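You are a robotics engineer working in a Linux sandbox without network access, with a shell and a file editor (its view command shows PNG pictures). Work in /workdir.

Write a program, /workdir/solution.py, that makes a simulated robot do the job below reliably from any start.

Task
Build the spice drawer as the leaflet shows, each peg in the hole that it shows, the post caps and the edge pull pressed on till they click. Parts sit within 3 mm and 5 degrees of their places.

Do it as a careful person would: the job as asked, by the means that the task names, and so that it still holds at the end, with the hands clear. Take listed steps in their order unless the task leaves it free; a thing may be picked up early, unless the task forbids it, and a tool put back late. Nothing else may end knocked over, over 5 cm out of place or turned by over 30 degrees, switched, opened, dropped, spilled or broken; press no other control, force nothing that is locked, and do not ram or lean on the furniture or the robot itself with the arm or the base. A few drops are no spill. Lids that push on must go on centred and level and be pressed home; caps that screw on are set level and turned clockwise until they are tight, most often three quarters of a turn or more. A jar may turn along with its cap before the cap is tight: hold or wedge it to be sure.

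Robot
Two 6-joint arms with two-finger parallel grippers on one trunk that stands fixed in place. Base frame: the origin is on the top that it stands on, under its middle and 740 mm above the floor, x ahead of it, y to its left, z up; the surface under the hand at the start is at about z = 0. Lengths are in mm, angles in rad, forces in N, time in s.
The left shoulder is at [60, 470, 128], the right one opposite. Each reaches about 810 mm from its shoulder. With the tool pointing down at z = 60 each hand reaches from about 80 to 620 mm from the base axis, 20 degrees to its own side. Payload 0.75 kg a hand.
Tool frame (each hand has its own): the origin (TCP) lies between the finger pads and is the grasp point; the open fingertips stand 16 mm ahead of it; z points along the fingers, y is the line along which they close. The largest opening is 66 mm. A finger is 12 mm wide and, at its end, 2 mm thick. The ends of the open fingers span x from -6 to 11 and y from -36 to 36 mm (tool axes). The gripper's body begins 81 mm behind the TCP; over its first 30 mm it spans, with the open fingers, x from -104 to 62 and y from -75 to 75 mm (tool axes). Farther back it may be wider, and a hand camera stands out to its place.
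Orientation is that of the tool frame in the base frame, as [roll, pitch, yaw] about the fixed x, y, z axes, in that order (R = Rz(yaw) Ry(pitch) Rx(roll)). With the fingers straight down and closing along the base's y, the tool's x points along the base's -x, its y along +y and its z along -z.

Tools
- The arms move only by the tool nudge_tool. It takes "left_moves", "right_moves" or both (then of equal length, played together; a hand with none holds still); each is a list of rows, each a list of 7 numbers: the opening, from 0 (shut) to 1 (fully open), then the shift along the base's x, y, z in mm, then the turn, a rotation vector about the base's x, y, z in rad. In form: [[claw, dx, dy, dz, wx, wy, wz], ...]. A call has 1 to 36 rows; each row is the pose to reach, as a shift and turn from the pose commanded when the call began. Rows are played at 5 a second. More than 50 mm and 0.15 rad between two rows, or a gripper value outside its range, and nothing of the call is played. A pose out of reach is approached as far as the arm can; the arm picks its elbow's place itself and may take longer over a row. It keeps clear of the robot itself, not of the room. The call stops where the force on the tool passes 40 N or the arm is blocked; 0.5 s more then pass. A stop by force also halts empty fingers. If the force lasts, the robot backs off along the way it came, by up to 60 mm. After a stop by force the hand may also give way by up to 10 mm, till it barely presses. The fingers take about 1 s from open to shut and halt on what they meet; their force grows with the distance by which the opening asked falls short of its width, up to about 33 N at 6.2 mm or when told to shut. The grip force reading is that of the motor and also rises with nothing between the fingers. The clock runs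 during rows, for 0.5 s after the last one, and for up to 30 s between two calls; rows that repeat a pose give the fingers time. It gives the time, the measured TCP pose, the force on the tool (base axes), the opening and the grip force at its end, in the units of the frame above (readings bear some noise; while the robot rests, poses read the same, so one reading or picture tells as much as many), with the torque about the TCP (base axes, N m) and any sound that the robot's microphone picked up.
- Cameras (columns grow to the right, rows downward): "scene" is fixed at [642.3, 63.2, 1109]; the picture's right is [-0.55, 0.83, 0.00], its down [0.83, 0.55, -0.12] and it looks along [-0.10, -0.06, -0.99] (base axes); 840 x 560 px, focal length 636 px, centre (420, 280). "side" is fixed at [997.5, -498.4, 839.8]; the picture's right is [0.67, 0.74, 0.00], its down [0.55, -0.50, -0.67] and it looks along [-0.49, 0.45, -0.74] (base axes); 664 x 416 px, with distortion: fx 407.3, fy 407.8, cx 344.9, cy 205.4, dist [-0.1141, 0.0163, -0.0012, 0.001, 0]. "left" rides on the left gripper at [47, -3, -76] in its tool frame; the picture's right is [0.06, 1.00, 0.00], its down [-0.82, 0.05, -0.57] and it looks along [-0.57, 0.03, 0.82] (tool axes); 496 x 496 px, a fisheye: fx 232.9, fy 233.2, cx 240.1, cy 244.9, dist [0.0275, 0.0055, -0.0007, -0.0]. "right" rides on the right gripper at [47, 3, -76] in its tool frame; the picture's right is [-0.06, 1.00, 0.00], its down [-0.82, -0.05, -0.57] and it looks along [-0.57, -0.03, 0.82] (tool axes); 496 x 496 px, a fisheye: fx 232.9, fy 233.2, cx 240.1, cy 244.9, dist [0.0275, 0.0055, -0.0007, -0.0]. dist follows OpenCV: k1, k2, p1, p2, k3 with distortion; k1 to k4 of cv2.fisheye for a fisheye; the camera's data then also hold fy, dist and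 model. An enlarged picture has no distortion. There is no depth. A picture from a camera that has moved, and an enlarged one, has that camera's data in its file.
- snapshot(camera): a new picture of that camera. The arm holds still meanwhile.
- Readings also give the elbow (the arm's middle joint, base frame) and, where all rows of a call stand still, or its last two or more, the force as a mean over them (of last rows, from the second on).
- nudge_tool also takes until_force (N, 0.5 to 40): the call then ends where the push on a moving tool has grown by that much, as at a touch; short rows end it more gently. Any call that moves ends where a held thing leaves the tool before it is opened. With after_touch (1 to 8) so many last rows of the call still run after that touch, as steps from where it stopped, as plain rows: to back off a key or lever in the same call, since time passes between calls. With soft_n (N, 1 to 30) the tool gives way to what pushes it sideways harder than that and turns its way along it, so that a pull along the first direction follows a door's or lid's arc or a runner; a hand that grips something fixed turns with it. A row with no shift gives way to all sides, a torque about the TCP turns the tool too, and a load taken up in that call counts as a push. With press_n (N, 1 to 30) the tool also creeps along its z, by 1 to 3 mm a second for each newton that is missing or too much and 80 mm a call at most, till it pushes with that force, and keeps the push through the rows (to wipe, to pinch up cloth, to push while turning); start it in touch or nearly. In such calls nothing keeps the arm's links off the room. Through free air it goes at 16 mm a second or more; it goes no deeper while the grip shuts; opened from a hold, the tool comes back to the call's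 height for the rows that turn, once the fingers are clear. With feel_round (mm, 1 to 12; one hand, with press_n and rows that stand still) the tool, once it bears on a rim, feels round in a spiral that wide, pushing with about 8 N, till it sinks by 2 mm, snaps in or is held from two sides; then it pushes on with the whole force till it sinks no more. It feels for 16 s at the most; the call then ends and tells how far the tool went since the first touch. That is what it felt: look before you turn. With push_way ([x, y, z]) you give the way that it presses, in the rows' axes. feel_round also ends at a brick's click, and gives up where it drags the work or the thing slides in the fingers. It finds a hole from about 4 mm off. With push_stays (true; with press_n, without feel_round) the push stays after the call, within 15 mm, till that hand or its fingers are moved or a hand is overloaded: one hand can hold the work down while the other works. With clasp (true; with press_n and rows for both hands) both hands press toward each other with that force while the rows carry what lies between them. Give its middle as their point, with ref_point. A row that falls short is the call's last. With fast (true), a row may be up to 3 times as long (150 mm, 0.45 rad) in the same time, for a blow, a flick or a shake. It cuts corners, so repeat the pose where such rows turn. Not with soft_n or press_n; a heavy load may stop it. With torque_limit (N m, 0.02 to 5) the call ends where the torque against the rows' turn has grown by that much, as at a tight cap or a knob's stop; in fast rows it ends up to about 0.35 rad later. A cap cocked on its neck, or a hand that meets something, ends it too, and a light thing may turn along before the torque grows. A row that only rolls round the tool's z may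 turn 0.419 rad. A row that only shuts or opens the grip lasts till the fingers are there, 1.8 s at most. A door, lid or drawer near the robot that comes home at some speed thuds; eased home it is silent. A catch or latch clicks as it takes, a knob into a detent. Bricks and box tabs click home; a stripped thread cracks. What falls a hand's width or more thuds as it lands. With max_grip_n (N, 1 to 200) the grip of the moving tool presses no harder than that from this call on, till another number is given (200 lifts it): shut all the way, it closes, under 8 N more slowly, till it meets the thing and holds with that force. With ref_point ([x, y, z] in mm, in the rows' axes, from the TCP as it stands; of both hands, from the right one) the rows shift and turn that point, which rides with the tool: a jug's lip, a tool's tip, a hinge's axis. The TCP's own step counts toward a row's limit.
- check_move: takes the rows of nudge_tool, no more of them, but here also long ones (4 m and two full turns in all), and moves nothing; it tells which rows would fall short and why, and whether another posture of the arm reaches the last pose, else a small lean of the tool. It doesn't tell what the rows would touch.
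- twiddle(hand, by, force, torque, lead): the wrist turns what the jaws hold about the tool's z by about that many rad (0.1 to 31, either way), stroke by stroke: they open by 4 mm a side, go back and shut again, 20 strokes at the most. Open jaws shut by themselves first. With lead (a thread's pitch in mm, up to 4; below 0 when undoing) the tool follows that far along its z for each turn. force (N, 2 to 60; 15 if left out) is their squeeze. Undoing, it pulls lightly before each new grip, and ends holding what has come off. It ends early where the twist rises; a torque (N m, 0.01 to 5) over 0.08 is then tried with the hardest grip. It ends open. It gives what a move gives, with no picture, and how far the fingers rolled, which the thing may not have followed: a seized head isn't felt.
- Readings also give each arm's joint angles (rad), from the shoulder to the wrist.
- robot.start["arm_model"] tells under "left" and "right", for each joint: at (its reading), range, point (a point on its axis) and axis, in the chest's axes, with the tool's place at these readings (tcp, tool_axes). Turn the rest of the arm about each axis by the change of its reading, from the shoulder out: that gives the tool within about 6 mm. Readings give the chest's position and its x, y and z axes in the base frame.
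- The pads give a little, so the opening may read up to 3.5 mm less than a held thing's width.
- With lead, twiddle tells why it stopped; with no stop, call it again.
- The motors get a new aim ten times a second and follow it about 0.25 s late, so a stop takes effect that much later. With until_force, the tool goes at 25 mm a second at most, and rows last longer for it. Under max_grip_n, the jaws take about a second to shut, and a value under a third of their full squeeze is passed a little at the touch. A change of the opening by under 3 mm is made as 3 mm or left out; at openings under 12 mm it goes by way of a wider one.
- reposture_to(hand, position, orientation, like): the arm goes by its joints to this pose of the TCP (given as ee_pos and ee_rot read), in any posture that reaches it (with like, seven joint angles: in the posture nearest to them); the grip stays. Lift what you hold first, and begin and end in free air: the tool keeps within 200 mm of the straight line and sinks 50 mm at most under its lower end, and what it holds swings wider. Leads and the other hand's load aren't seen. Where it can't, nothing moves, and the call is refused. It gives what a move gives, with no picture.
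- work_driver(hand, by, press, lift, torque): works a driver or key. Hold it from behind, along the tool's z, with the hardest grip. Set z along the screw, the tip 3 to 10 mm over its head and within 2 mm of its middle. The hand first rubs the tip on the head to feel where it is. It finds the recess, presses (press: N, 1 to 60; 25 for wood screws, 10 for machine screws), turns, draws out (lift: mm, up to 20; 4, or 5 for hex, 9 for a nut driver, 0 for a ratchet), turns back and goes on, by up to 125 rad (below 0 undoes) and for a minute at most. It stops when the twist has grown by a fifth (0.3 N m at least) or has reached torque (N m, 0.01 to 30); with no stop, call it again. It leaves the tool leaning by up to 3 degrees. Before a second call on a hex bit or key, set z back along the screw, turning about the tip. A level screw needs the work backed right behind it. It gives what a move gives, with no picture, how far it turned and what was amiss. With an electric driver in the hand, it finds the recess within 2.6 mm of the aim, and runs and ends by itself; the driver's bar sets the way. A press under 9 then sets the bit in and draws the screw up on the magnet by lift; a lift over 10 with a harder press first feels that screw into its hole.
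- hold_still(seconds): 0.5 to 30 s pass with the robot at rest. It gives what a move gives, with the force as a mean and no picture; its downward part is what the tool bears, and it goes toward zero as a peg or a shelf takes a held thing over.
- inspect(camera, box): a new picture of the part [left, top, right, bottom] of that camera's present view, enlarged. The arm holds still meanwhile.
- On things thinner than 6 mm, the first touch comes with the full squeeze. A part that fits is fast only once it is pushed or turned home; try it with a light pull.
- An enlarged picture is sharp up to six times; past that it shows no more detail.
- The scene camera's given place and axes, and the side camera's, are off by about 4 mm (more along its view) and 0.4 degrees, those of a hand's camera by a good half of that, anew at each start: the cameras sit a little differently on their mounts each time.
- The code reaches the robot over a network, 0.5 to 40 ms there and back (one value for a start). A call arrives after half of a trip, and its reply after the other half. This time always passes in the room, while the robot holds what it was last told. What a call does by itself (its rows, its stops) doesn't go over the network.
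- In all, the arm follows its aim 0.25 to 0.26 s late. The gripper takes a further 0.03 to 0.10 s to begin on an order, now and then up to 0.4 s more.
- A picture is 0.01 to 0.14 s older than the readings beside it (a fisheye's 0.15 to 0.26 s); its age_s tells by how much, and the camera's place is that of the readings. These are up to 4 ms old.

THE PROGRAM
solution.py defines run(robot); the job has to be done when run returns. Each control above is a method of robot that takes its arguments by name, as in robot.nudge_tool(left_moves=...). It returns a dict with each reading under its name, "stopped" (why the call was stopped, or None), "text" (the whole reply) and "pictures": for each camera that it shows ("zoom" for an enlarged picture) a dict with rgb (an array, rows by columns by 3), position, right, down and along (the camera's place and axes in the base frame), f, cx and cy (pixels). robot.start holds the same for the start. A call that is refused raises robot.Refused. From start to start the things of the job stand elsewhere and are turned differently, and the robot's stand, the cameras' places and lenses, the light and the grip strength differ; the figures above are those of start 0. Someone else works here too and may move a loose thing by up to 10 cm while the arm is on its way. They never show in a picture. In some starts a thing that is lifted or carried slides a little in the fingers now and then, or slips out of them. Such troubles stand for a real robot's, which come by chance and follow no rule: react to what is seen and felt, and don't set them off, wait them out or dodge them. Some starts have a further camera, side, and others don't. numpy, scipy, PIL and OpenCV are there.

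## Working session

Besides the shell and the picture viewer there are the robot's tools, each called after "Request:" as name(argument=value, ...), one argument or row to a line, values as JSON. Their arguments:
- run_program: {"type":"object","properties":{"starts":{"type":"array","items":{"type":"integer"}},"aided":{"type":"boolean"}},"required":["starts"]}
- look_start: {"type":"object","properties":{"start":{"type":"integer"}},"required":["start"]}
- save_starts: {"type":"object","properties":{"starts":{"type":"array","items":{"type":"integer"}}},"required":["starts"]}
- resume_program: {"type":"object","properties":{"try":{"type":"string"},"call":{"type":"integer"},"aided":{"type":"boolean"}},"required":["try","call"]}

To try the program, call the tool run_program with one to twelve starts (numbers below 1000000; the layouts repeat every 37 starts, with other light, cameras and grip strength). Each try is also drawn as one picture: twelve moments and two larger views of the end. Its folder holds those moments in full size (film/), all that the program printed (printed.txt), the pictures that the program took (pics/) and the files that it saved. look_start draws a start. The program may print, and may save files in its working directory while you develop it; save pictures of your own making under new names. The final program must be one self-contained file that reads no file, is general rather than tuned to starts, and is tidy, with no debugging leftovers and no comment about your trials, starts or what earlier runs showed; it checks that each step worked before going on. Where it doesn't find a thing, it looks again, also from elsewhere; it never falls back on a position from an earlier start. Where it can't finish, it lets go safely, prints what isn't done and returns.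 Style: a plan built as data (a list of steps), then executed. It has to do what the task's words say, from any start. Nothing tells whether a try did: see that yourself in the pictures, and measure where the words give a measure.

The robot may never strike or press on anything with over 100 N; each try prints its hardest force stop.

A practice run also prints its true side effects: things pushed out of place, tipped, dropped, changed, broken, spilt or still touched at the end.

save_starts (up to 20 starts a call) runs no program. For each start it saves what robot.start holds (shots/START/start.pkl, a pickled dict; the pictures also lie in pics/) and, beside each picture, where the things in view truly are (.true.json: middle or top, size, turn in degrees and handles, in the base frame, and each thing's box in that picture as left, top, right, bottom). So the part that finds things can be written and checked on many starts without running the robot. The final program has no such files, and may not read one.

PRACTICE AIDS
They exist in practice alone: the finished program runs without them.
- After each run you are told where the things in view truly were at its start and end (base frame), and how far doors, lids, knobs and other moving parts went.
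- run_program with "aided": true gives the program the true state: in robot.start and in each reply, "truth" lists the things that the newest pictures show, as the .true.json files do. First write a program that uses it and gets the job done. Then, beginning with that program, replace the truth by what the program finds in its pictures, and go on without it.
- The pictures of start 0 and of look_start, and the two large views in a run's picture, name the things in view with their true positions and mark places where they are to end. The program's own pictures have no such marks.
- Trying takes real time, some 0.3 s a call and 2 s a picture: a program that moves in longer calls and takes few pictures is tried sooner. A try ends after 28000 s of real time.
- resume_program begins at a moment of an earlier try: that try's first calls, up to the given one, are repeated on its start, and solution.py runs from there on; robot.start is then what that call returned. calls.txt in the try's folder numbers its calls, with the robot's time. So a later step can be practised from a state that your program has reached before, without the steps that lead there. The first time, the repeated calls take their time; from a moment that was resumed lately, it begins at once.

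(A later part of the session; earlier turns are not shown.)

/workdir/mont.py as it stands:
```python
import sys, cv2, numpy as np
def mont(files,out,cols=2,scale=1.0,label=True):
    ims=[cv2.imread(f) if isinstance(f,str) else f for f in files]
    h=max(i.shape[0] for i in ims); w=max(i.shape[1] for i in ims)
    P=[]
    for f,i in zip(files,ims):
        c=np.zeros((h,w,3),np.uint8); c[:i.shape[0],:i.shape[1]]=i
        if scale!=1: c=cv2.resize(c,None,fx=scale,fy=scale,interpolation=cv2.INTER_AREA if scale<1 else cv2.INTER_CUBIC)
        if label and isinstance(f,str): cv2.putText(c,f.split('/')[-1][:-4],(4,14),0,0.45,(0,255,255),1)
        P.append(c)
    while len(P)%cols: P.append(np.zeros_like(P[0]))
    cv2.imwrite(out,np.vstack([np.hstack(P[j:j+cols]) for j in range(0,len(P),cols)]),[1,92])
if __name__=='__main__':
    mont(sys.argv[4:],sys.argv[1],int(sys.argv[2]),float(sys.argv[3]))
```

Request:
run_program(
  starts=[5],
)

```text
start 5: the program ran to its end; ended at 65 s after 83 calls; force stops 0; side effects: none; picture: runs/004_start5/film.png
truly, at the start (base frame, mm): drawer bottom middle [499.0, -16.0, 11.0], turned 93.0 degrees; corner post middle [409.0, 199.0, 52.0], turned 91.0 degrees; corner post middle [408.0, 253.0, 52.0], turned 91.0 degrees; corner post middle [408.0, 307.0, 52.0], turned 91.0 degrees; corner post middle [407.0, 361.0, 52.0], turned 91.0 degrees; jar peg middle [671.0, -71.0, 34.0], turned -95.0 degrees; jar peg middle [478.0, 254.0, 41.0], turned 91.0 degrees; jar peg middle [478.0, 308.0, 41.0], turned 91.0 degrees; jar peg middle [360.0, 448.0, 34.0], turned -54.0 degrees; short divider middle [625.0, -410.0, 36.0], turned 90.0 degrees; short divider middle [625.0, -260.0, 36.0], turned 90.0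 degrees; long divider middle [572.0, -335.0, 36.0], turned 90.0 degrees; plain side panel middle [525.0, -335.0, 44.0], turned 90.0 degrees; ribbed side panel middle [477.0, -335.0, 44.0], turned 90.0 degrees; back panel middle [427.0, -335.0, 44.0], turned 90.0 degrees; oak front panel middle [372.0, -335.0, 44.0], turned 90.0 degrees
truly, at the end (base frame, mm): drawer bottom middle [499.0, -16.0, 11.0], turned 93.0 degrees; corner post middle [409.0, 199.0, 52.0], turned 91.0 degrees; corner post middle [408.0, 253.0, 52.0], turned 91.0 degrees; corner post middle [408.0, 307.0, 52.0], turned 91.0 degrees; corner post middle [407.0, 361.0, 52.0], turned 91.0 degrees; jar peg middle [671.0, -71.0, 34.0], turned -95.0 degrees; jar peg middle [478.0, 254.0, 41.0], turned 91.0 degrees; jar peg middle [478.0, 308.0, 41.0], turned 91.0 degrees; jar peg middle [360.0, 448.0, 34.0], turned -54.0 degrees; short divider middle [625.0, -410.0, 36.0], turned 90.0 degrees; short divider middle [625.0, -260.0, 36.0], turned 90.0 degrees; long divider middle [572.0, -335.0, 36.0], turned 90.0 degrees; plain side panel middle [525.0, -335.0, 44.0], turned 90.0 degrees; ribbed side panel middle [477.0, -335.0, 44.0], turned 90.0 degrees; back panel middle [427.0, -335.0, 44.0], turned 90.0 degrees; oak front panel middle [372.0, -335.0, 44.0], turned 90.0 degrees
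 0.63 -0.32] F [-1.3, 1.2, -0.3] None 0.38
left t 42.7 cmd [480.   0. 137.] err [-79.7  89.3  47.1] rot [ 0.44  0.51 -0.32] F [-0.4, 0.9, 0.2] None 0.58
left t 43.4 cmd [480.   0. 136.] err [-79.   88.6  47.1] rot [ 0.26  0.4  -0.32] F [1.6, -0.5, 1.0] None 0.42
left t 44.1 cmd [480.   0. 135.] err [-79.1  88.5  47.4] rot [ 0.26  0.4  -0.32] F [1.5, -1.8, 0.8] None 0.38
left t 44.9 cmd [480.   0. 134.] err [-79.3  88.5  47.7] rot [ 0.26  0.4  -0.32] F [1.3, -0.7, 0.7] None 0.38
left t 45.6 cmd [480.   0. 132.] err [-79.2  88.5  45.7] rot [ 0.38  0.51 -0.32] F [1.4, -1.5, 1.5] None 0.39
left t 46.3 cmd [480.   0. 130.] err [-79.1  88.5  44.6] rot [ 0.49  0.57 -0.32] F [1.4, -1.6, 1.4] None 0.39
[400.8, 88.5, 174.3] [3.133, -0.01, 3.136] [1.6, -1.2, 1.0]
[400.7, 88.5, 174.1] [3.133, -0.01, 3.136] [1.3, -1.7, 0.5]
[400.6, 88.4, 174.1] [3.133, -0.01, 3.136] [2.0, -1.0, 0.4]
[400.6, 88.4, 174.1] [0.841, 0.586, 0.0, 0.888, 0.002, 1.682, 0.834]
left t 51.6 cmd [500.   0. 130.] err [-82.9  88.8  44.5] rot [ 0.61  0.69 -0.04] F [-2.9, 3.3, -1.4] None 0.39
left t 52.3 cmd [480.   0. 130.] err [-78.1  87.1  36.9] rot [ 1.18  1.2  -0.5 ] F [3.8, -4.6, 1.6] None 0.42
left t 53.0 cmd [460.   0. 130.] err [-78.8  86.2  38.1] rot [ 1.18  1.08 -0.5 ] F [2.6, -3.6, 0.2] None 0.38
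left t 53.8 cmd [480.   0. 130.] err [-81.7  89.3  46.3] rot [0.61 0.57 0.03] F [-3.3, 4.2, -2.1] None 0.57
left t 54.5 cmd [480.  20. 130.] err [-79.3  85.7  37.5] rot [1.18 1.2  0.02] F [3.3, -3.7, 0.6] None 0.44
left t 55.2 cmd [480.   0. 130.] err [-80.   90.9  44.1] rot [ 0.61  0.57 -0.44] F [-3.3, 3.8, -1.4] None 0.41
left t 56.0 cmd [480. -20. 130.] err [-79.7  90.3  43.2] rot [ 0.61  0.57 -0.44] F [-4.0, 4.2, -2.1] None 0.37
left t 56.7 cmd [480.   0. 130.] err [-79.3  85.6  34.3] rot [1.18 1.2  0.01] F [4.6, -3.5, 1.7] None 0.36
left t 57.4 cmd [480.   0. 150.] err [-81.2  88.1  37.5] rot [ 1.07  1.09 -0.1 ] F [-1.3, 1.2, -1.2] None 0.39
left t 58.1 cmd [480.   0. 130.] err [-80.3  86.5  34.6] rot [ 1.3   1.32 -0.11] F [2.7, -5.1, 0.7] None 0.35
left t 58.9 cmd [480.   0. 110.] err [-81.1  87.4  35.2] rot [ 1.3   1.2  -0.22] F [3.7, -5.1, 1.2] None 0.55
left t 59.6 cmd [480.   0. 130.] err [-81.9  88.5  36.3] rot [ 1.18  1.2  -0.1 ] F [-1.8, 1.0, -1.9] None 0.36
left t 62.5 cmd [500 280 170] err [-78.1  87.8  45.4] rot [0.21 1.03 0.02] F [3.3, -1.1, 0.6] None 1.39
snap 0.61
right t 64.7 cmd [ 500 -335  170] err [-6.2  0.9  2.9] rot [0.66 0.69 0.09] F [-3.6, -0.6, -1.4] None 0.99
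snap 0.78
```

```bash
cd /workdir; cut -c1-420 runs/004_start5/printed.txt | head -75; ls runs/004_start5/pics/*.png
```

```text
/workdir/runs/004_start5 ['.link', 'solution.py', 'printed.txt', 'pics'] True 2 3.13.15 (main, Aug  5 2026, 12:25:43) [GCC 15.3.0]
dict_keys(['stopped', 'text', 'time', 'left_ee_pos', 'left_ee_rot', 'left_wrist_force', 'left_torque', 'left_width', 'left_grasp_force', 'left_joint angles', 'left_elbow', 'right_ee_pos', 'right_ee_rot', 'right_wrist_force', 'right_torque', 'right_width', 'right_grasp_force', 'right_joint angles', 'right_elbow', 'chest position', 'chest axes', 'pictures', 'arm_model'])
right t 3.2 cmd [ 330 -380  260] err [1.1 3.1 5.5] rot [0.78 0.11 0.02] F [2.4, 1.1, 1.3] None 1.48
left t 5.5 cmd [480   0 200] err [-81.9  84.4  42.8] rot [ 0.9   1.09 -0.33] F [-2.2, 1.6, 0.7] None 1.09
snap 0.76
snap 0.49
left t 6.7 cmd [480   0 130] err [-80.8  86.   36.8] rot [ 1.41  1.37 -0.34] F [3.9, -4.0, 0.9] None 0.62
snap 0.55
0.43032193183898926 1.85 times; it has an f, cx and cy of its own {'position': array([354.4,  81.7, 243. ]), 'right': array([-0.0553,  0.9982,  0.0258]), 'down': array([0.8309, 0.0316, 0.5556]), 'along': array([ 0.5537,  0.0521, -0.8311]), 'f': 430.2, 'cx': 248.2, 'cy': 462.1, 'age_s': 0.23, 'rgb': (496, 496, 3)}
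0.4086310863494873 4.81 times; it has an f, cx and cy of its own {'position': array([354.4,  81.8, 243. ]), 'right': array([-0.0553,  0.9982,  0.0258]), 'down': array([0.8309, 0.0317, 0.5557]), 'along': array([ 0.5537,  0.0521, -0.831 ]), 'f': 1119.7, 'cx': 239.9, 'cy': 799.6, 'age_s': 0.227, 'rgb': (496, 496, 3)}
0.3947262763977051 0.95 times; it has an f, cx and cy of its own {'position': array([354.3,  81.8, 242.9]), 'right': array([-0.0553,  0.9982,  0.0257]), 'down': array([0.8308, 0.0317, 0.5557]), 'along': array([ 0.5538,  0.052 , -0.831 ]), 'f': 221.2, 'cx': 474.1, 'cy': 474.1, 'age_s': 0.257, 'rgb': (496, 496, 3)}
0.4559652805328369 1.23 times; it has an f, cx and cy of its own {'position': array([354.3,  81.9, 243. ]), 'right': array([-0.0553,  0.9982,  0.0256]), 'down': array([0.8308, 0.0318, 0.5558]), 'along': array([ 0.5539,  0.0519, -0.831 ]), 'f': 287.4, 'cx': 225.6, 'cy': 329.4, 'age_s': 0.23, 'rgb': (496, 496, 3)}
left t 7.6 cmd [480.5   0.  130. ] err [-81.4  86.3  36.5] rot [ 1.3   1.37 -0.34] F [4.1, -4.2, 1.4] None 0.36
left t 8.3 cmd [481.   0. 130.] err [-82.3  86.9  36.6] rot [ 1.41  1.49 -0.34] F [-0.5, -0.3, -1.8] None 0.42
left t 9.1 cmd [481.5   0.  130. ] err [-82.8  86.9  36.8] rot [ 1.41  1.49 -0.34] F [0.1, -0.5, -1.4] None 0.40
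left t 9.8 cmd [482.   0. 130.] err [-83.2  86.9  37. ] rot [ 1.41  1.37 -0.28] F [-1.6, 0.7, -2.4] None 0.40
left t 10.5 cmd [483.   0. 130.] err [-82.5  87.6  38.4] rot [ 1.3   1.31 -0.28] F [-1.5, 2.0, -1.6] None 0.39
left t 11.2 cmd [484.   0. 130.] err [-83.4  87.6  38.6] rot [ 1.3   1.31 -0.28] F [-1.6, 1.1, -1.6] None 0.38
left t 12.0 cmd [485.   0. 130.] err [-83.2  87.6  40.9] rot [ 1.01  1.09 -0.33] F [-2.5, 2.3, -1.4] None 0.53
left t 12.7 cmd [487.   0. 130.] err [-83.3  87.7  45.4] rot [ 0.72  0.8  -0.27] F [-3.0, 4.0, -2.2] None 0.40
left t 13.4 cmd [489.   0. 130.] err [-82.5  88.   46. ] rot [ 0.61  0.69 -0.21] F [-4.6, 4.0, -1.7] None 0.39
left t 14.2 cmd [488.5   0.  130. ] err [-81.9  88.   45.9] rot [ 0.61  0.69 -0.21] F [-3.0, 3.8, -1.7] None 0.38
left t 14.9 cmd [488.   0. 130.] err [-81.3  88.   45.9] rot [ 0.61  0.69 -0.21] F [-2.8, 3.0, -0.8] None 0.38
left t 15.6 cmd [487.5   0.  130. ] err [-80.5  87.5  45.8] rot [ 0.49  0.57 -0.21] F [-0.4, 0.4, 0.8] None 0.39
left t 16.3 cmd [487.   0. 130.] err [-79.7  87.2  44.5] rot [ 0.49  0.57 -0.21] F [1.6, -1.3, 1.0] None 0.38
left t 17.1 cmd [486.   0. 130.] err [-79.1  87.6  43.6] rot [ 0.61  0.69 -0.21] F [2.6, -1.8, 1.4] None 0.52
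left t 17.8 cmd [485.   0. 130.] err [-78.2  88.   41. ] rot [ 0.78  0.86 -0.21] F [3.1, -3.2, 1.7] None 0.37
left t 18.5 cmd [484.   0. 130.] err [-77.9  88.7  38.9] rot [ 1.12  1.09 -0.22] F [3.8, -4.2, 1.5] None 0.35
left t 19.2 cmd [482.   0. 130.] err [-76.8  89.1  36.4] rot [ 1.18  1.32 -0.22] F [4.7, -5.3, 1.6] None 0.34
left t 20.0 cmd [480.   0. 130.] err [-77.   88.9  35.7] rot [ 1.18  1.31 -0.33] F [4.8, -4.7, 1.1] None 0.33
left t 20.7 cmd [480.    0.5 130. ] err [-77.1  88.4  35.7] rot [ 1.18  1.31 -0.33] F [5.0, -3.6, 1.3] None 0.34
left t 21.4 cmd [480.   1. 130.] err [-78.   88.1  35.5] rot [ 1.18  1.31 -0.33] F [4.1, -4.6, 1.8] None 0.36
left t 22.2 cmd [480.    1.5 130. ] err [-78.6  87.8  36.4] rot [ 1.18  1.2  -0.33] F [4.5, -4.8, 1.7] None 0.52
left t 22.9 cmd [480.   2. 130.] err [-78.7  87.3  36.4] rot [ 1.18  1.2  -0.33] F [4.5, -4.9, 0.7] None 0.37
left t 23.6 cmd [480.   3. 130.] err [-79.3  87.2  35.8] rot [ 1.18  1.2  -0.33] F [5.2, -5.7, 0.9] None 0.37
left t 24.4 cmd [480.   4. 130.] err [-79.4  86.3  36.2] rot [ 1.18  1.2  -0.33] F [3.1, -3.9, 0.4] None 0.38
left t 25.1 cmd [480.   5. 130.] err [-79.9  85.7  37.3] rot [ 1.07  1.2  -0.33] F [4.0, -4.7, 1.1] None 0.40
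left t 25.8 cmd [480.   7. 130.] err [-80.8  85.1  37.4] rot [ 1.18  1.2  -0.33] F [4.7, -4.9, 1.7] None 0.37
left t 26.5 cmd [480.   9. 130.] err [-81.9  85.   36.3] rot [ 1.18  1.26 -0.22] F [3.2, -4.4, 0.9] None 0.39
left t 27.3 cmd [480.    8.5 130. ] err [-81.9  85.6  36.3] rot [ 1.18  1.26 -0.22] F [2.5, -4.5, 0.4] None 0.50
left t 28.0 cmd [480.   8. 130.] err [-81.9  86.3  36.4] rot [ 1.18  1.26 -0.22] F [2.1, -1.8, -0.5] None 0.37
left t 28.7 cmd [480.    7.5 130. ] err [-82.3  87.1  36.9] rot [ 1.3   1.43 -0.22] F [0.1, 0.4, -1.1] None 0.35
left t 29.5 cmd [480.   7. 130.] err [-82.2  87.6  37.1] rot [ 1.3   1.32 -0.22] F [-0.1, 0.8, -0.9] None 0.35
left t 30.2 cmd [480.   6. 130.] err [-81.5  87.8  40.2] rot [ 1.01  1.09 -0.22] F [-1.7, 0.9, -1.0] None 0.36
left t 30.9 cmd [480.   5. 130.] err [-81.2  88.3  41.5] rot [ 0.9   1.03 -0.21] F [-3.0, 3.2, -1.9] None 0.35
left t 31.6 cmd [480.   4. 130.] err [-81.2  89.2  41.7] rot [ 0.9   0.92 -0.21] F [-1.2, 0.7, -0.5] None 0.35
left t 32.4 cmd [480.   2. 130.] err [-80.2  90.6  44.8] rot [ 0.61  0.69 -0.21] F [-2.9, 4.1, -1.1] None 0.53
left t 33.1 cmd [480.   0. 130.] err [-78.9  90.8  45.6] rot [ 0.49  0.63 -0.21] F [-4.2, 4.2, -2.5] None 0.39
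left t 33.8 cmd [480.    0.  130.5] err [-79.8  90.3  45.7] rot [ 0.49  0.63 -0.32] F [-3.3, 4.4, -1.9] None 0.36
left t 34.6 cmd [480.   0. 131.] err [-80.   90.3  45.6] rot [ 0.61  0.69 -0.32] F [-3.4, 3.7, -2.0] None 0.37
left t 35.3 cmd [480.    0.  131.5] err [-80.   90.2  45.2] rot [ 0.61  0.63 -0.32] F [-3.5, 4.0, -1.6] None 0.36
left t 36.0 cmd [480.   0. 132.] err [-79.9  90.3  44.9] rot [ 0.61  0.69 -0.32] F [-3.6, 3.8, -1.6] None 0.36
left t 36.7 cmd [480.   0. 133.] err [-80.   90.3  43.9] rot [ 0.61  0.69 -0.32] F [-2.8, 3.7, -1.4] None 0.37
left t 37.5 cmd [480.   0. 134.] err [-80.4  90.4  45.2] rot [ 0.61  0.69 -0.32] F [-3.7, 3.7, -1.9] None 0.59
left t 38.2 cmd [480.   0. 135.] err [-80.6  90.5  45.7] rot [ 0.61  0.69 -0.32] F [-3.4, 4.5, -1.7] None 0.44
left t 38.9 cmd [480.   0. 137.] err [-80.   90.2  46.3] rot [ 0.49  0.63 -0.32] F [-4.5, 3.1, -1.7] None 0.41
left t 39.7 cmd [480.   0. 139.] err [-80.3  90.4  45. ] rot [ 0.61  0.69 -0.32] F [-3.4, 4.3, -2.9] None 0.41
left t 40.4 cmd [480.    0.  138.5] err [-80.3  90.3  45.6] rot [ 0.61  0.69 -0.32] F [-2.4, 3.5, -2.9] None 0.38
left t 41.2 cmd [480.   0. 138.] err [-80.   89.9  46.1] rot [ 0.49  0.63 -0.32] F [-1.6, 1.5, -0.9] None 0.43
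left t 41.9 cmd [480.    0.  137.5] err [-80.   89.7  46.6] rot [ 0.49  0.63 -0.32] F [-1.3, 1.2, -0.3] None 0.38
left t 42.7 cmd [480.   0. 137.] err [-79.7  89.3  47.1] rot [ 0.44  0.51 -0.32] F [-0.4, 0.9, 0.2] None 0.58
left t 43.4 cmd [480.   0. 136.] err [-79.   88.6  47.1] rot [ 0.26  0.4  -0.32] F [1.6, -0.5, 1.0] None 0.42
left t 44.1 cmd [480.   0. 135.] err [-79.1  88.5  47.4] rot [ 0.26  0.4  -0.32] F [1.5, -1.8, 0.8] None 0.38
left t 44.9 cmd [480.   0. 134.] err [-79.3  88.5  47.7] rot [ 0.26  0.4  -0.32] F [1.3, -0.7, 0.7] None 0.38
left t 45.6 cmd [480.   0. 132.] err [-79.2  88.5  45.7] rot [ 0.38  0.51 -0.32] F [1.4, -1.5, 1.5] None 0.39
left t 46.3 cmd [480.   0. 130.] err [-79.1  88.5  44.6] rot [ 0.49  0.57 -0.32] F [1.4, -1.6, 1.4] None 0.39
[400.8, 88.5, 174.3] [3.133, -0.01, 3.136] [1.6, -1.2, 1.0]
[400.7, 88.5, 174.1] [3.133, -0.01, 3.136] [1.3, -1.7, 0.5]
[400.6, 88.4, 174.1] [3.133, -0.01, 3.136] [2.0, -1.0, 0.4]
[400.6, 88.4, 174.1] [0.841, 0.586, 0.0, 0.888, 0.002, 1.682, 0.834]
left t 51.6 cmd [500.   0. 130.] err [-82.9  88.8  44.5] rot [ 0.61  0.69 -0.04] F [-2.9, 3.3, -1.4] None 0.39
left t 52.3 cmd [480.   0. 130.] err [-78.1  87.1  36.9] rot [ 1.18  1.2  -0.5 ] F [3.8, -4.6, 1.6] None 0.42
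left t 53.0 cmd [460.   0. 130.] err [-78.8  86.2  38.1] rot [ 1.18  1.08 -0.5 ] F [2.6, -3.6, 0.2] None 0.38
left t 53.8 cmd [480.   0. 130.] err [-81.7  89.3  46.3] rot [0.61 0.57 0.03] F [-3.3, 4.2, -2.1] None 0.57
left t 54.5 cmd [480.  20. 130.] err [-79.3  85.7  37.5] rot [1.18 1.2  0.02] F [3.3, -3.7, 0.6] None 0.44
runs/004_start5/pics/000_left.png
runs/004_start5/pics/000_right.png
runs/004_start5/pics/000_scene.png
runs/004_start5/pics/000_side.png
runs/004_start5/pics/004_left.png
runs/004_start5/pics/005_scene.png
runs/004_start5/pics/007_left.png
runs/004_start5/pics/008_zoom.png
runs/004_start5/pics/009_zoom.png
runs/004_start5/pics/010_zoom.png
runs/004_start5/pics/011_zoom.png
runs/004_start5/pics/092_left.png
runs/004_start5/pics/095_right.png
```

```bash
cd /workdir; P=runs/004_start5/pics; python3 mont.py v/a.jpg 3 1 $P/007_left.png $P/008_zoom.png $P/009_zoom.png $P/010_zoom.png $P/092_left.png $P/095_right.png; python3 mont.py v/b.jpg 2 1.2 shots/{1,4,8,35}/pics/000_side.png; cat $P/009_zoom.json; ls -la runs/004_start5/
```

```text
{"position": [354.4, 81.8, 243.0], "right": [-0.0553, 0.9982, 0.0258], "down": [0.8309, 0.0317, 0.5557], "along": [0.5537, 0.0521, -0.831], "f": 1119.7, "cx": 239.9, "cy": 799.6, "age_s": 0.227}total 1280
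drwxr-xr-x 4 agent agent    4096 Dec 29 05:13 .
drwxr-xr-x 4 agent agent    4096 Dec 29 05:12 ..
-rw-r--r-- 1 agent agent    1698 Jan  1  1970 calls.txt
drwxr-xr-x 2 agent agent    4096 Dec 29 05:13 film
-rw-r--r-- 1 agent agent 1273459 Jan  1  1970 film.png
drwxr-xr-x 2 agent agent    4096 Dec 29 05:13 pics
-rw-r--r-- 1 agent agent    9904 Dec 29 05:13 printed.txt
-rw-r--r-- 1 agent agent    2115 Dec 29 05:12 solution.py
```

View /workdir/v/a.jpg

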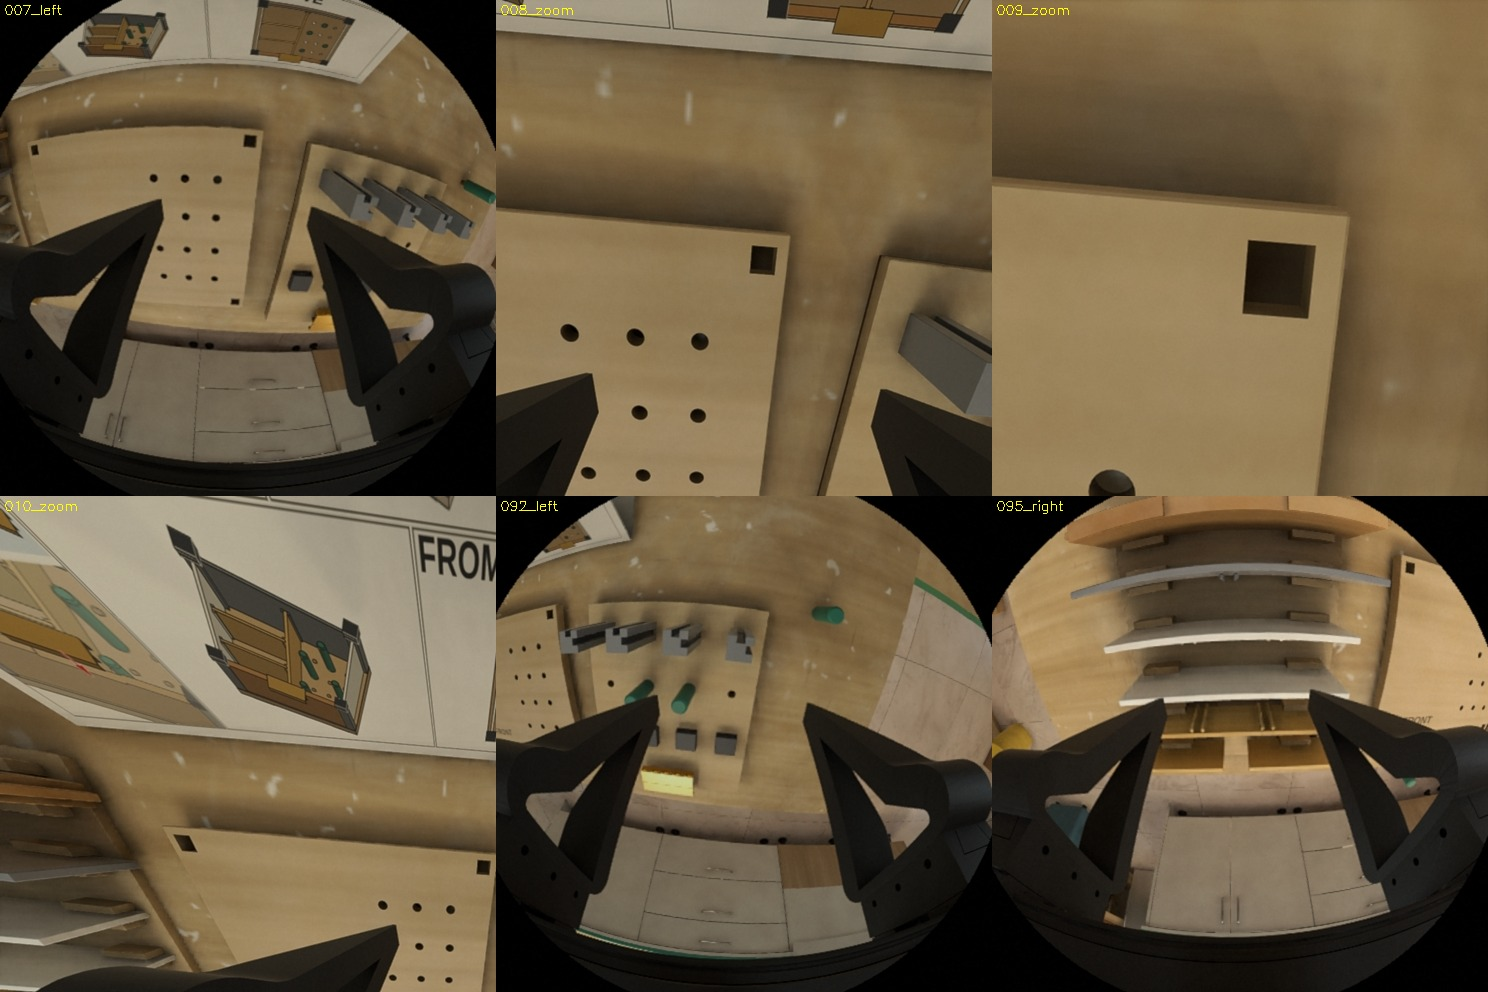

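View /workdir/v/b.jpg

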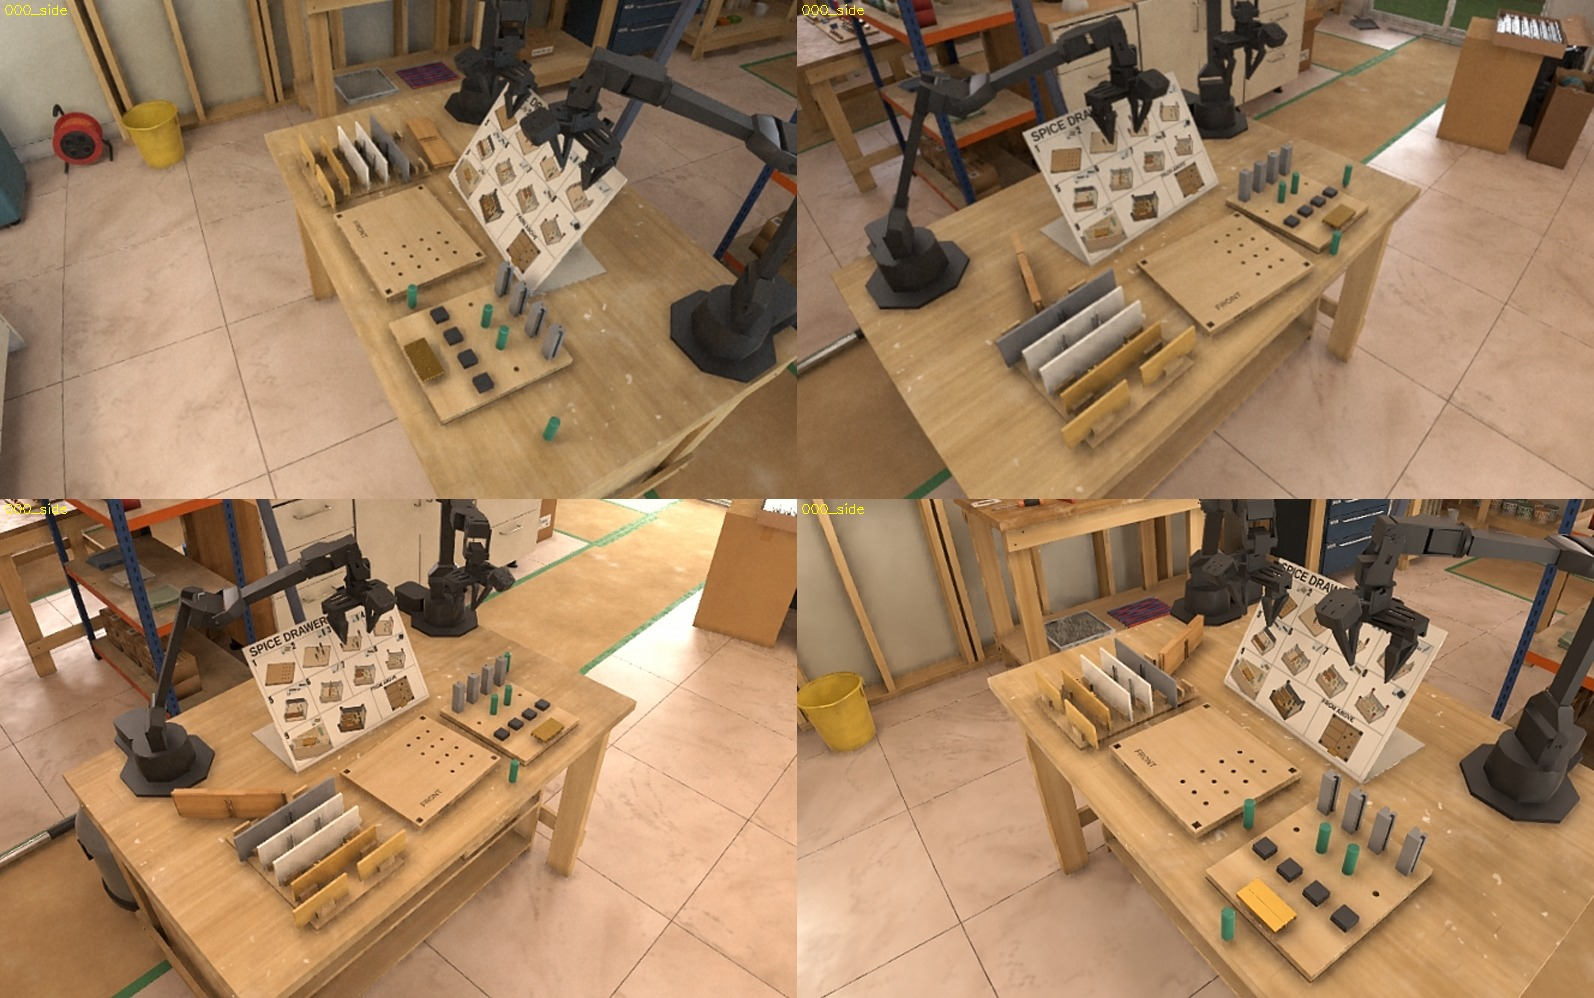

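```bash
mkdir -p /workdir/src /workdir/exp; cd /workdir; cat > src/geo.py <<'E'
import time

import cv2
import numpy as np
from scipy import ndimage
from scipy.spatial.transform import Rotation

# ---------------------------------------------------------------- poses

UP = np.array([0.0, 0.0, 1.0])
DEG = np.pi / 180


def unit(v):
    v = np.asarray(v, float)
    return v / np.linalg.norm(v)


def turn(vector):
    return cv2.Rodrigues(np.asarray(vector, float))[0]


def turn_vector(R):
    return Rotation.from_matrix(R).as_rotvec()


def rot_x(a):
    return turn([a, 0, 0])


def rot_y(a):
    return turn([0, a, 0])


def rot_z(a):
    return turn([0, 0, a])


def pose(p=(0, 0, 0), R=None):
    T = np.eye(4)
    T[:3, 3] = p
    if R is not None:
        T[:3, :3] = R
    return T


def flat_pose(x, y, z, yaw):
    return pose((x, y, z), rot_z(yaw))


def inv(T):
    return pose(-T[:3, :3].T @ T[:3, 3], T[:3, :3].T)


def apply(T, points):
    return np.asarray(points, float) @ T[:3, :3].T + T[:3, 3]


def shifted(T, d):
    return pose(T[:3, 3] + d, T[:3, :3])


def small_pose(d):
    return pose(d[:3], turn(d[3:]))


def as_vector(T):
    return np.r_[T[:3, 3], turn_vector(T[:3, :3])]


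def yaw_of(T):
    return np.arctan2(T[1, 0], T[0, 0])


def wrap(a, period=2 * np.pi):
    return (a + period / 2) % period - period / 2


def gap(A, B):
    """Distance and angle between two poses."""
    return np.linalg.norm(A[:3, 3] - B[:3, 3]), np.linalg.norm(turn_vector(A[:3, :3].T @ B[:3, :3]))


def blend(A, B, s):
    w = turn_vector(B[:3, :3] @ A[:3, :3].T)
    return pose(A[:3, 3] + s * (B[:3, 3] - A[:3, 3]), turn(s * w) @ A[:3, :3])


def tool_pose(point, heading, pitch, roll=0.0):
    """The tool at a point, leaning from straight down by pitch so that it points along heading."""
    return pose(point, rot_z(heading) @ rot_y(np.pi - pitch) @ rot_z(roll))


# ---------------------------------------------------------------- arm kinematics

SHOULDER = {"left": np.array([60.0, 470.0, 128.0]), "right": np.array([60.0, -470.0, 128.0])}
UPPER_ARM, FOREARM, HAND_LENGTH, ELBOW_SET = np.hypot(300, 60), 300.0, 199.7, np.arctan2(60, 300)
JOINT_LOW = np.array([-3.0, -1.75, 0.25, -3.0, -1.78, -3.0])
JOINT_HIGH = np.array([3.0, 1.2, 3.05, 3.0, 2.15, 3.0])


def arm_frames(hand, q):
    """The frames of the six joints and of the tool."""
    waist = pose(SHOULDER[hand], rot_z(q[0]))
    upper = waist @ pose(R=rot_y(q[1] + ELBOW_SET))
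    elbow = upper @ pose((0, 0, UPPER_ARM), rot_y(q[2] - ELBOW_SET))
    fore = elbow @ pose((0, 0, FOREARM), rot_z(q[3]))
    wrist = fore @ pose(R=rot_y(q[4]))
    tool = wrist @ pose((0, 0, HAND_LENGTH), rot_z(q[5]))
    return waist, upper, elbow, fore, wrist, tool


def forward(hand, q):
    return arm_frames(hand, q)[-1]


def stretch(hand, T):
    """Distance from the shoulder to the wrist with the tool at T."""
    return np.linalg.norm(T[:3, 3] - HAND_LENGTH * T[:3, 2] - SHOULDER[hand])


def joints(hand, T):
    """Joint angles for a tool pose; a pose too far away gives the straight arm."""
    d = T[:3, 3] - HAND_LENGTH * T[:3, 2] - SHOULDER[hand]
    waist = np.arctan2(d[1], d[0])
    bend = np.arccos(np.clip((d @ d - UPPER_ARM ** 2 - FOREARM ** 2) / (2 * UPPER_ARM * FOREARM), -1, 1))
    upper = np.arctan2(np.hypot(d[0], d[1]), d[2]) - np.arctan2(FOREARM * np.sin(bend), UPPER_ARM + FOREARM * np.cos(bend))
    W = (rot_z(waist) @ rot_y(upper + bend)).T @ T[:3, :3]
    return np.array([waist, upper - ELBOW_SET, bend + ELBOW_SET, np.arctan2(W[1, 2], W[0, 2]),
                     np.arccos(np.clip(W[2, 2], -1, 1)), np.arctan2(W[2, 1], -W[2, 0])])


def jacobian(hand, q):
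    """Shift and turn of the tool, in base axes, for each joint."""
    frames = arm_frames(hand, q)
    tip = frames[-1][:3, 3]
    axes = [F[:3, k] for F, k in zip(frames, (2, 1, 1, 2, 1, 2))]
    return np.array([np.r_[np.cross(a, tip - F[:3, 3]), a] for a, F in zip(axes, frames)]).T
E
cat > exp/base.py <<'E'
import pickle
np.set_printoptions(precision=2, suppress=True, linewidth=170)
class Sim:
    def __init__(s, robot):
        s.r=robot; s.a=robot.start; s.cmd={h:s.meas(h) for h in SHOULDER}; s.claw={h:1. for h in SHOULDER}; s.log=[]; s.pics=[]
    def meas(s,h): return pose(s.a[h+'_ee_pos'],Rotation.from_euler('xyz',s.a[h+'_ee_rot']).as_matrix())
    def go(s,h,T,claw=None,hold=0,step=30,show=True,**kw):
        if claw is not None: s.claw[h]=claw
        C=s.cmd[h]; d,an=gap(C,T); n=int(max(1,np.ceil(d/step),np.ceil(an/.12)))
        rows=[]
        for i in range(n):
            B=blend(C,T,(i+1)/n); rows.append([s.claw[h],*(B[:3,3]-C[:3,3]),*turn_vector(B[:3,:3]@C[:3,:3].T)])
        rows+=[rows[-1]]*hold
        s.a=s.r.nudge_tool(**{h+'_moves':[[float(x) for x in r] for r in rows]},**kw)
        s.cmd[h]=T.copy(); M=s.meas(h)
        s.log.append((h,T,M,s.a[h+'_joint angles'],s.a[h+'_wrist_force'],s.a[h+'_torque']))
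        if show: print(h,'t',s.a['time'],'cmd',T[:3,3],'err',M[:3,3]-T[:3,3],'dq',1000*(joints(h,M)-joints(h,T)),'F',s.a[h+'_wrist_force'],'w',s.a[h+'_width'],s.a['stopped'],'st %.0f'%stretch(h,T))
        if s.a['stopped']: s.cmd[h]=M; print(s.a['text'])
    def pic(s,cam,box=None,tag=''):
        r=s.r.snapshot(camera=cam) if box is None else s.r.inspect(camera=cam,box=[int(b) for b in box])
        p=dict(list(r['pictures'].values())[0]); p['cam']=cam; p['tag']=tag
        if cam in SHOULDER: p['tool']=s.meas(cam); p['cmd']=s.cmd[cam]; p['width']=s.a[cam+'_width']
        s.pics.append(p); return p
    def save(s): pickle.dump((s.log,s.pics),open('data.pkl','wb'))
E
cat > exp/e1.py <<'E'
def run(robot):
    s=Sim(robot); rng=np.random.default_rng(0)
    for h in SHOULDER: print(joints(h,s.meas(h)), s.a[h+'_joint angles'])
    s.go('right',tool_pose((300,-400,250),0,0.2))
    s.go('left',tool_pose((330,400,250),0,0.2))
    s.pic('scene'); s.pic('scene',(300,200,520,380))
    for h,sg in (('left',-1),('right',1)):
        s.go(h,tool_pose((450,-sg*200,220),sg*.6,.6))
        for k in range(22):
            while True:
                T=tool_pose((rng.uniform(400,560),-sg*rng.uniform(-60,160),rng.uniform(140,200)),sg*rng.uniform(0,1.57),rng.uniform(.3,.85))
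                if stretch(h,T)<592 and (T[:3,3]-200*T[:3,2])[0]>330: break
            s.go(h,T,hold=2); s.pic(h,None,'cal'); s.pic(h,(100,20,400,280),'cal')
        T=tool_pose((500,-sg*40,150),sg*.8,.78); s.go(h,T,hold=2)
        q=joints(h,T)
        for k in range(40):
            s.go(h,forward(h,q+rng.normal(0,1,6)*rng.choice([.006,.02])),hold=1)
        s.go(h,tool_pose((450,-sg*200,220),sg*.6,.6))
        s.go(h,tool_pose((330,-sg*400,250),0,0.2))
    print(robot.check_move(left_moves=[[1,200+10*i,0,0,0,0,0] for i in range(12)])['text'])
    s.save()
E
cat > b.sh <<'E'
#!/bin/bash
cd /workdir; cat "$@" > solution.py; python3 -m py_compile solution.py
E
chmod +x b.sh; ./b.sh src/geo.py exp/base.py exp/e1.py
```

```text
(no output)
```

Request:
run_program(
  starts=[5,2],
)

```text
start 5: the program ran to its end; ended at 193 s after 225 calls; force stops 0; side effects: none; picture: runs/005_start5/film.png
truly, at the start (base frame, mm): drawer bottom middle [499.0, -16.0, 11.0], turned 93.0 degrees; corner post middle [409.0, 199.0, 52.0], turned 91.0 degrees; corner post middle [408.0, 253.0, 52.0], turned 91.0 degrees; corner post middle [408.0, 307.0, 52.0], turned 91.0 degrees; corner post middle [407.0, 361.0, 52.0], turned 91.0 degrees; jar peg middle [671.0, -71.0, 34.0], turned -95.0 degrees; jar peg middle [478.0, 254.0, 41.0], turned 91.0 degrees; jar peg middle [478.0, 308.0, 41.0], turned 91.0 degrees; jar peg middle [360.0, 448.0, 34.0], turned -54.0 degrees; short divider middle [625.0, -410.0, 36.0], turned 90.0 degrees; short divider middle [625.0, -260.0, 36.0], turned 90.0 degrees; long divider middle [572.0, -335.0, 36.0], turned 90.0 degrees; plain side panel middle [525.0, -335.0, 44.0], turned 90.0 degrees; ribbed side panel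 middle [477.0, -335.0, 44.0], turned 90.0 degrees; back panel middle [427.0, -335.0, 44.0], turned 90.0 degrees; oak front panel middle [372.0, -335.0, 44.0], turned 90.0 degrees
truly, at the end (base frame, mm): drawer bottom middle [499.0, -16.0, 11.0], turned 93.0 degrees; corner post middle [409.0, 199.0, 52.0], turned 91.0 degrees; corner post middle [408.0, 253.0, 52.0], turned 91.0 degrees; corner post middle [408.0, 307.0, 52.0], turned 91.0 degrees; corner post middle [407.0, 361.0, 52.0], turned 91.0 degrees; jar peg middle [671.0, -71.0, 34.0], turned -95.0 degrees; jar peg middle [478.0, 254.0, 41.0], turned 91.0 degrees; jar peg middle [478.0, 308.0, 41.0], turned 91.0 degrees; jar peg middle [360.0, 448.0, 34.0], turned -54.0 degrees; short divider middle [625.0, -410.0, 36.0], turned 90.0 degrees; short divider middle [625.0, -260.0, 36.0], turned 90.0 degrees; long divider middle [572.0, -335.0, 36.0], turned 90.0 degrees; plain side panel middle [525.0, -335.0, 44.0], turned 90.0 degrees; ribbed side panel middle [477.0, -335.0, 44.0], turned 90.0 degrees; back panel middle [427.0, -335.0, 44.0], turned 90.0 degrees; oak front panel middle [372.0, -335.0, 44.0], turned 90.0 degrees
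 st 498
right t 177.6 cmd [496.62 -38.63 145.34] err [-1.82 -5.07 -5.34] dq [-12.95  -4.31  17.56  54.02   6.68 -57.74] F [-2.3, -1.9, -0.7] w 65.9 None st 501
right t 178.5 cmd [501.18 -41.4  145.76] err [-3.68 -2.4  -3.86] dq [ -5.98  -4.8   13.89  43.27   8.3  -45.58] F [-3.3, -3.8, -0.6] w 65.9 None st 503
right t 179.4 cmd [504.33 -37.74 165.33] err [ -4.93  -1.36 -17.63] dq [ -6.22  15.64  14.95  62.89  13.7  -59.4 ] F [-1.4, -0.3, -2.0] w 65.9 None st 504
right t 180.4 cmd [520.85 -48.5  172.3 ] err [ -4.95  -0.4  -16.8 ] dq [ -4.46  14.38  15.07  60.14  10.58 -63.51] F [-1.1, -0.8, -1.3] w 65.9 None st 506
right t 181.3 cmd [506.71 -44.06 155.15] err [ 0.79 -1.44 -3.35] dq [ -9.68   5.31  -1.57  43.51   7.24 -43.34] F [2.1, 0.6, 0.7] w 65.9 None st 503
right t 182.2 cmd [501.18 -39.9  148.48] err [ 1.82 -2.1   1.42] dq [-12.69  -1.    -3.46  50.14   7.63 -50.3 ] F [0.1, 0.2, 1.5] w 65.9 None st 502
right t 183.1 cmd [495.13 -32.83 121.  ] err [-0.03 -2.57  3.2 ] dq [-11.21  -8.91   4.    50.83   7.71 -53.06] F [-0.6, 0.8, 1.5] w 65.9 None st 502
right t 184.1 cmd [491.91 -45.81 137.42] err [ -1.91   1.91 -11.02] dq [ -3.62  19.24  -2.62  48.14   5.85 -39.38] F [3.1, 3.6, -0.9] w 65.9 None st 495
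right t 185.1 cmd [498.68 -40.47 145.47] err [ -5.38  -1.43 -11.77] dq [ -4.34   5.6   18.83  52.46   4.83 -48.38] F [-1.7, -0.6, -1.1] w 65.9 None st 502
right t 186.1 cmd [504.41 -58.77 131.12] err [-3.81  0.57 -2.52] dq [ -3.85  -0.88   5.49  48.25   7.96 -43.54] F [-0.1, -0.3, 0.0] w 65.9 None st 500
right t 187.1 cmd [511.32 -49.9  134.14] err [-5.32 -2.2  -3.04] dq [ -4.57  -6.21  10.05  44.85  21.39 -48.43] F [-3.0, -3.0, -1.1] w 65.9 None st 503
right t 188.0 cmd [504.36 -45.11 154.88] err [  1.14  -3.29 -13.38] dq [-12.57  17.82   4.12  45.64   7.48 -52.97] F [3.3, 3.7, 0.8] w 65.9 None st 500
right t 188.9 cmd [504.18 -42.6  154.42] err [ -1.68  -5.1  -13.92] dq [-12.4    8.79  18.61  49.53   6.25 -46.22] F [-1.2, -1.1, -1.9] w 65.9 None st 503
right t 190.6 cmd [ 450. -200.  220.] err [ 1.4  5.2 -0.9] dq [ -4.08  17.76 -21.66  36.47  12.19 -34.  ] F [2.7, 2.0, 0.2] w 65.9 None st 444
right t 192.8 cmd [ 330. -400.  250.] err [1.2 2.5 7.2] dq [ -1.86  -0.02 -22.9   13.04  10.79 -13.13] F [2.0, 1.2, 1.0] w 65.9 None st 399
left hand would fall short: row 10, 11, 12 (row 10: the arm is stretched; short by 9.0 mm and 0.0 rad; no clear posture reaches the last pose from here; it does with the tool turned by [0.0, -0.524, 0.0] rad about the base axes)

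start 2: the program ran to its end; ended at 193 s after 225 calls; force stops 0; side effects: none; picture: runs/005_start2/film.png
truly, at the start (base frame, mm): drawer bottom middle [504.0, 0.0, 11.0], turned 94.0 degrees; corner post middle [410.0, 194.0, 52.0], turned 90.0 degrees; corner post middle [410.0, 248.0, 52.0], turned 90.0 degrees; corner post middle [410.0, 302.0, 52.0], turned 90.0 degrees; corner post middle [410.0, 356.0, 52.0], turned 90.0 degrees; jar peg middle [666.0, 59.0, 34.0], turned -40.0 degrees; jar peg middle [480.0, 248.0, 41.0], turned 90.0 degrees; jar peg middle [480.0, 302.0, 41.0], turned 90.0 degrees; jar peg middle [258.0, 272.0, 34.0], turned -9.0 degrees; short divider middle [625.0, -410.0, 36.0], turned 90.0 degrees; short divider middle [625.0, -260.0, 36.0], turned 90.0 degrees; long divider middle [572.0, -335.0, 36.0], turned 90.0 degrees; plain side panel middle [525.0, -335.0, 44.0], turned 90.0 degrees; ribbed side panel middle [477.0, -335.0, 44.0], turned 90.0 degrees; back panel middle [427.0, -335.0, 44.0], turned 90.0 degrees; oak front panel middle [372.0, -335.0, 44.0], turned 90.0 degrees
truly, at the end (base frame, mm): drawer bottom middle [504.0, 0.0, 11.0], turned 94.0 degrees; corner post middle [410.0, 194.0, 52.0], turned 90.0 degrees; corner post middle [410.0, 248.0, 52.0], turned 90.0 degrees; corner post middle [410.0, 302.0, 52.0], turned 90.0 degrees; corner post middle [410.0, 356.0, 52.0], turned 90.0 degrees; jar peg middle [666.0, 59.0, 34.0], turned -40.0 degrees; jar peg middle [480.0, 248.0, 41.0], turned 90.0 degrees; jar peg middle [480.0, 302.0, 41.0], turned 90.0 degrees; jar peg middle [258.0, 272.0, 34.0], turned -9.0 degrees; short divider middle [625.0, -410.0, 36.0], turned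 90.0 degrees; short divider middle [625.0, -260.0, 36.0], turned 90.0 degrees; long divider middle [572.0, -335.0, 36.0], turned 90.0 degrees; plain side panel middle [525.0, -335.0, 44.0], turned 90.0 degrees; ribbed side panel middle [477.0, -335.0, 44.0], turned 90.0 degrees; back panel middle [427.0, -335.0, 44.0], turned 90.0 degrees; oak front panel middle [372.0, -335.0, 44.0], turned 90.0 degrees
 st 498
right t 178.2 cmd [496.62 -38.63 145.34] err [-2.12 -4.47 -2.54] dq [-12.5   -6.27  10.99  56.05  15.51 -65.27] F [-1.8, -3.2, -0.4] w 65.9 None st 501
right t 179.2 cmd [501.18 -41.4  145.76] err [-5.78 -1.8  -1.56] dq [ -5.84  -9.66  12.97  59.42  17.14 -65.57] F [-4.4, -2.4, 0.1] w 65.9 None st 503
right t 180.1 cmd [504.33 -37.74 165.33] err [ -5.23  -0.76 -14.83] dq [ -6.45  11.73  14.67  71.24  12.38 -65.35] F [0.5, 0.2, -0.4] w 65.9 None st 504
right t 181.0 cmd [520.85 -48.5  172.3 ] err [ -4.95   0.2  -12.8 ] dq [ -5.5   10.28  11.06  71.1   13.26 -72.18] F [-1.0, -0.2, -1.7] w 65.9 None st 506
right t 182.0 cmd [506.71 -44.06 155.15] err [ 0.09 -3.44 -4.75] dq [-13.37   1.44   8.21  56.76   5.06 -55.55] F [2.0, 2.1, -0.9] w 65.9 None st 503
right t 182.9 cmd [501.18 -39.9  148.48] err [-0.78 -4.6  -2.08] dq [-13.25  -4.87   8.15  51.86  14.28 -58.49] F [2.0, 0.8, -0.5] w 65.9 None st 502
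right t 183.8 cmd [495.13 -32.83 121.  ] err [-1.83 -5.07  2.8 ] dq [-13.21 -17.8   19.46  58.54   3.6  -61.51] F [0.1, -0.2, 0.5] w 65.9 None st 502
right t 184.8 cmd [491.91 -45.81 137.42] err [ -5.11  -0.39 -10.72] dq [ -5.     9.14   9.39  60.76  12.77 -52.71] F [1.9, 3.4, -1.0] w 65.9 None st 495
right t 185.7 cmd [498.68 -40.47 145.47] err [-6.58 -1.73 -6.17] dq [ -5.47  -4.11  16.32  63.49  15.81 -58.84] F [-1.9, -0.6, -0.8] w 65.9 None st 502
right t 186.6 cmd [504.41 -58.77 131.12] err [-3.81 -0.83  2.68] dq [ -7.39 -12.17   9.59  58.28   7.83 -54.95] F [-0.6, -0.5, 0.6] w 65.9 None st 500
right t 187.7 cmd [511.32 -49.9  134.14] err [-4.92 -3.6  -1.64] dq [ -9.9  -12.03  18.13  65.15  13.47 -66.19] F [-2.7, -3.2, 0.2] w 65.9 None st 503
right t 188.6 cmd [504.36 -45.11 154.88] err [  1.14  -4.29 -11.88] dq [-15.45  15.87  -0.15  53.7   19.2  -58.59] F [2.8, 2.5, -0.9] w 65.9 None st 500
right t 189.5 cmd [504.18 -42.6  154.42] err [ -0.58  -5.8  -10.62] dq [-17.22   6.53  11.44  64.67  15.59 -55.03] F [-1.6, -1.1, -2.3] w 65.9 None st 503
right t 191.3 cmd [ 450. -200.  220.] err [ 0.6 -0.7 -3.1] dq [-18.19   7.92  -3.6   52.     8.71 -58.73] F [2.6, 1.9, 1.0] w 65.9 None st 444
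right t 193.4 cmd [ 330. -400.  250.] err [-0.5  3.5  6.8] dq [ -2.37  -3.23 -19.47  21.07  12.52 -19.41] F [1.9, 0.5, 0.9] w 65.9 None st 399
left hand would fall short: row 10, 11, 12 (row 10: the arm is stretched; short by 10.0 mm and 0.0 rad; no clear posture reaches the last pose from here; it does with the tool turned by [0.0, -0.524, 0.0] rad about the base axes)
```

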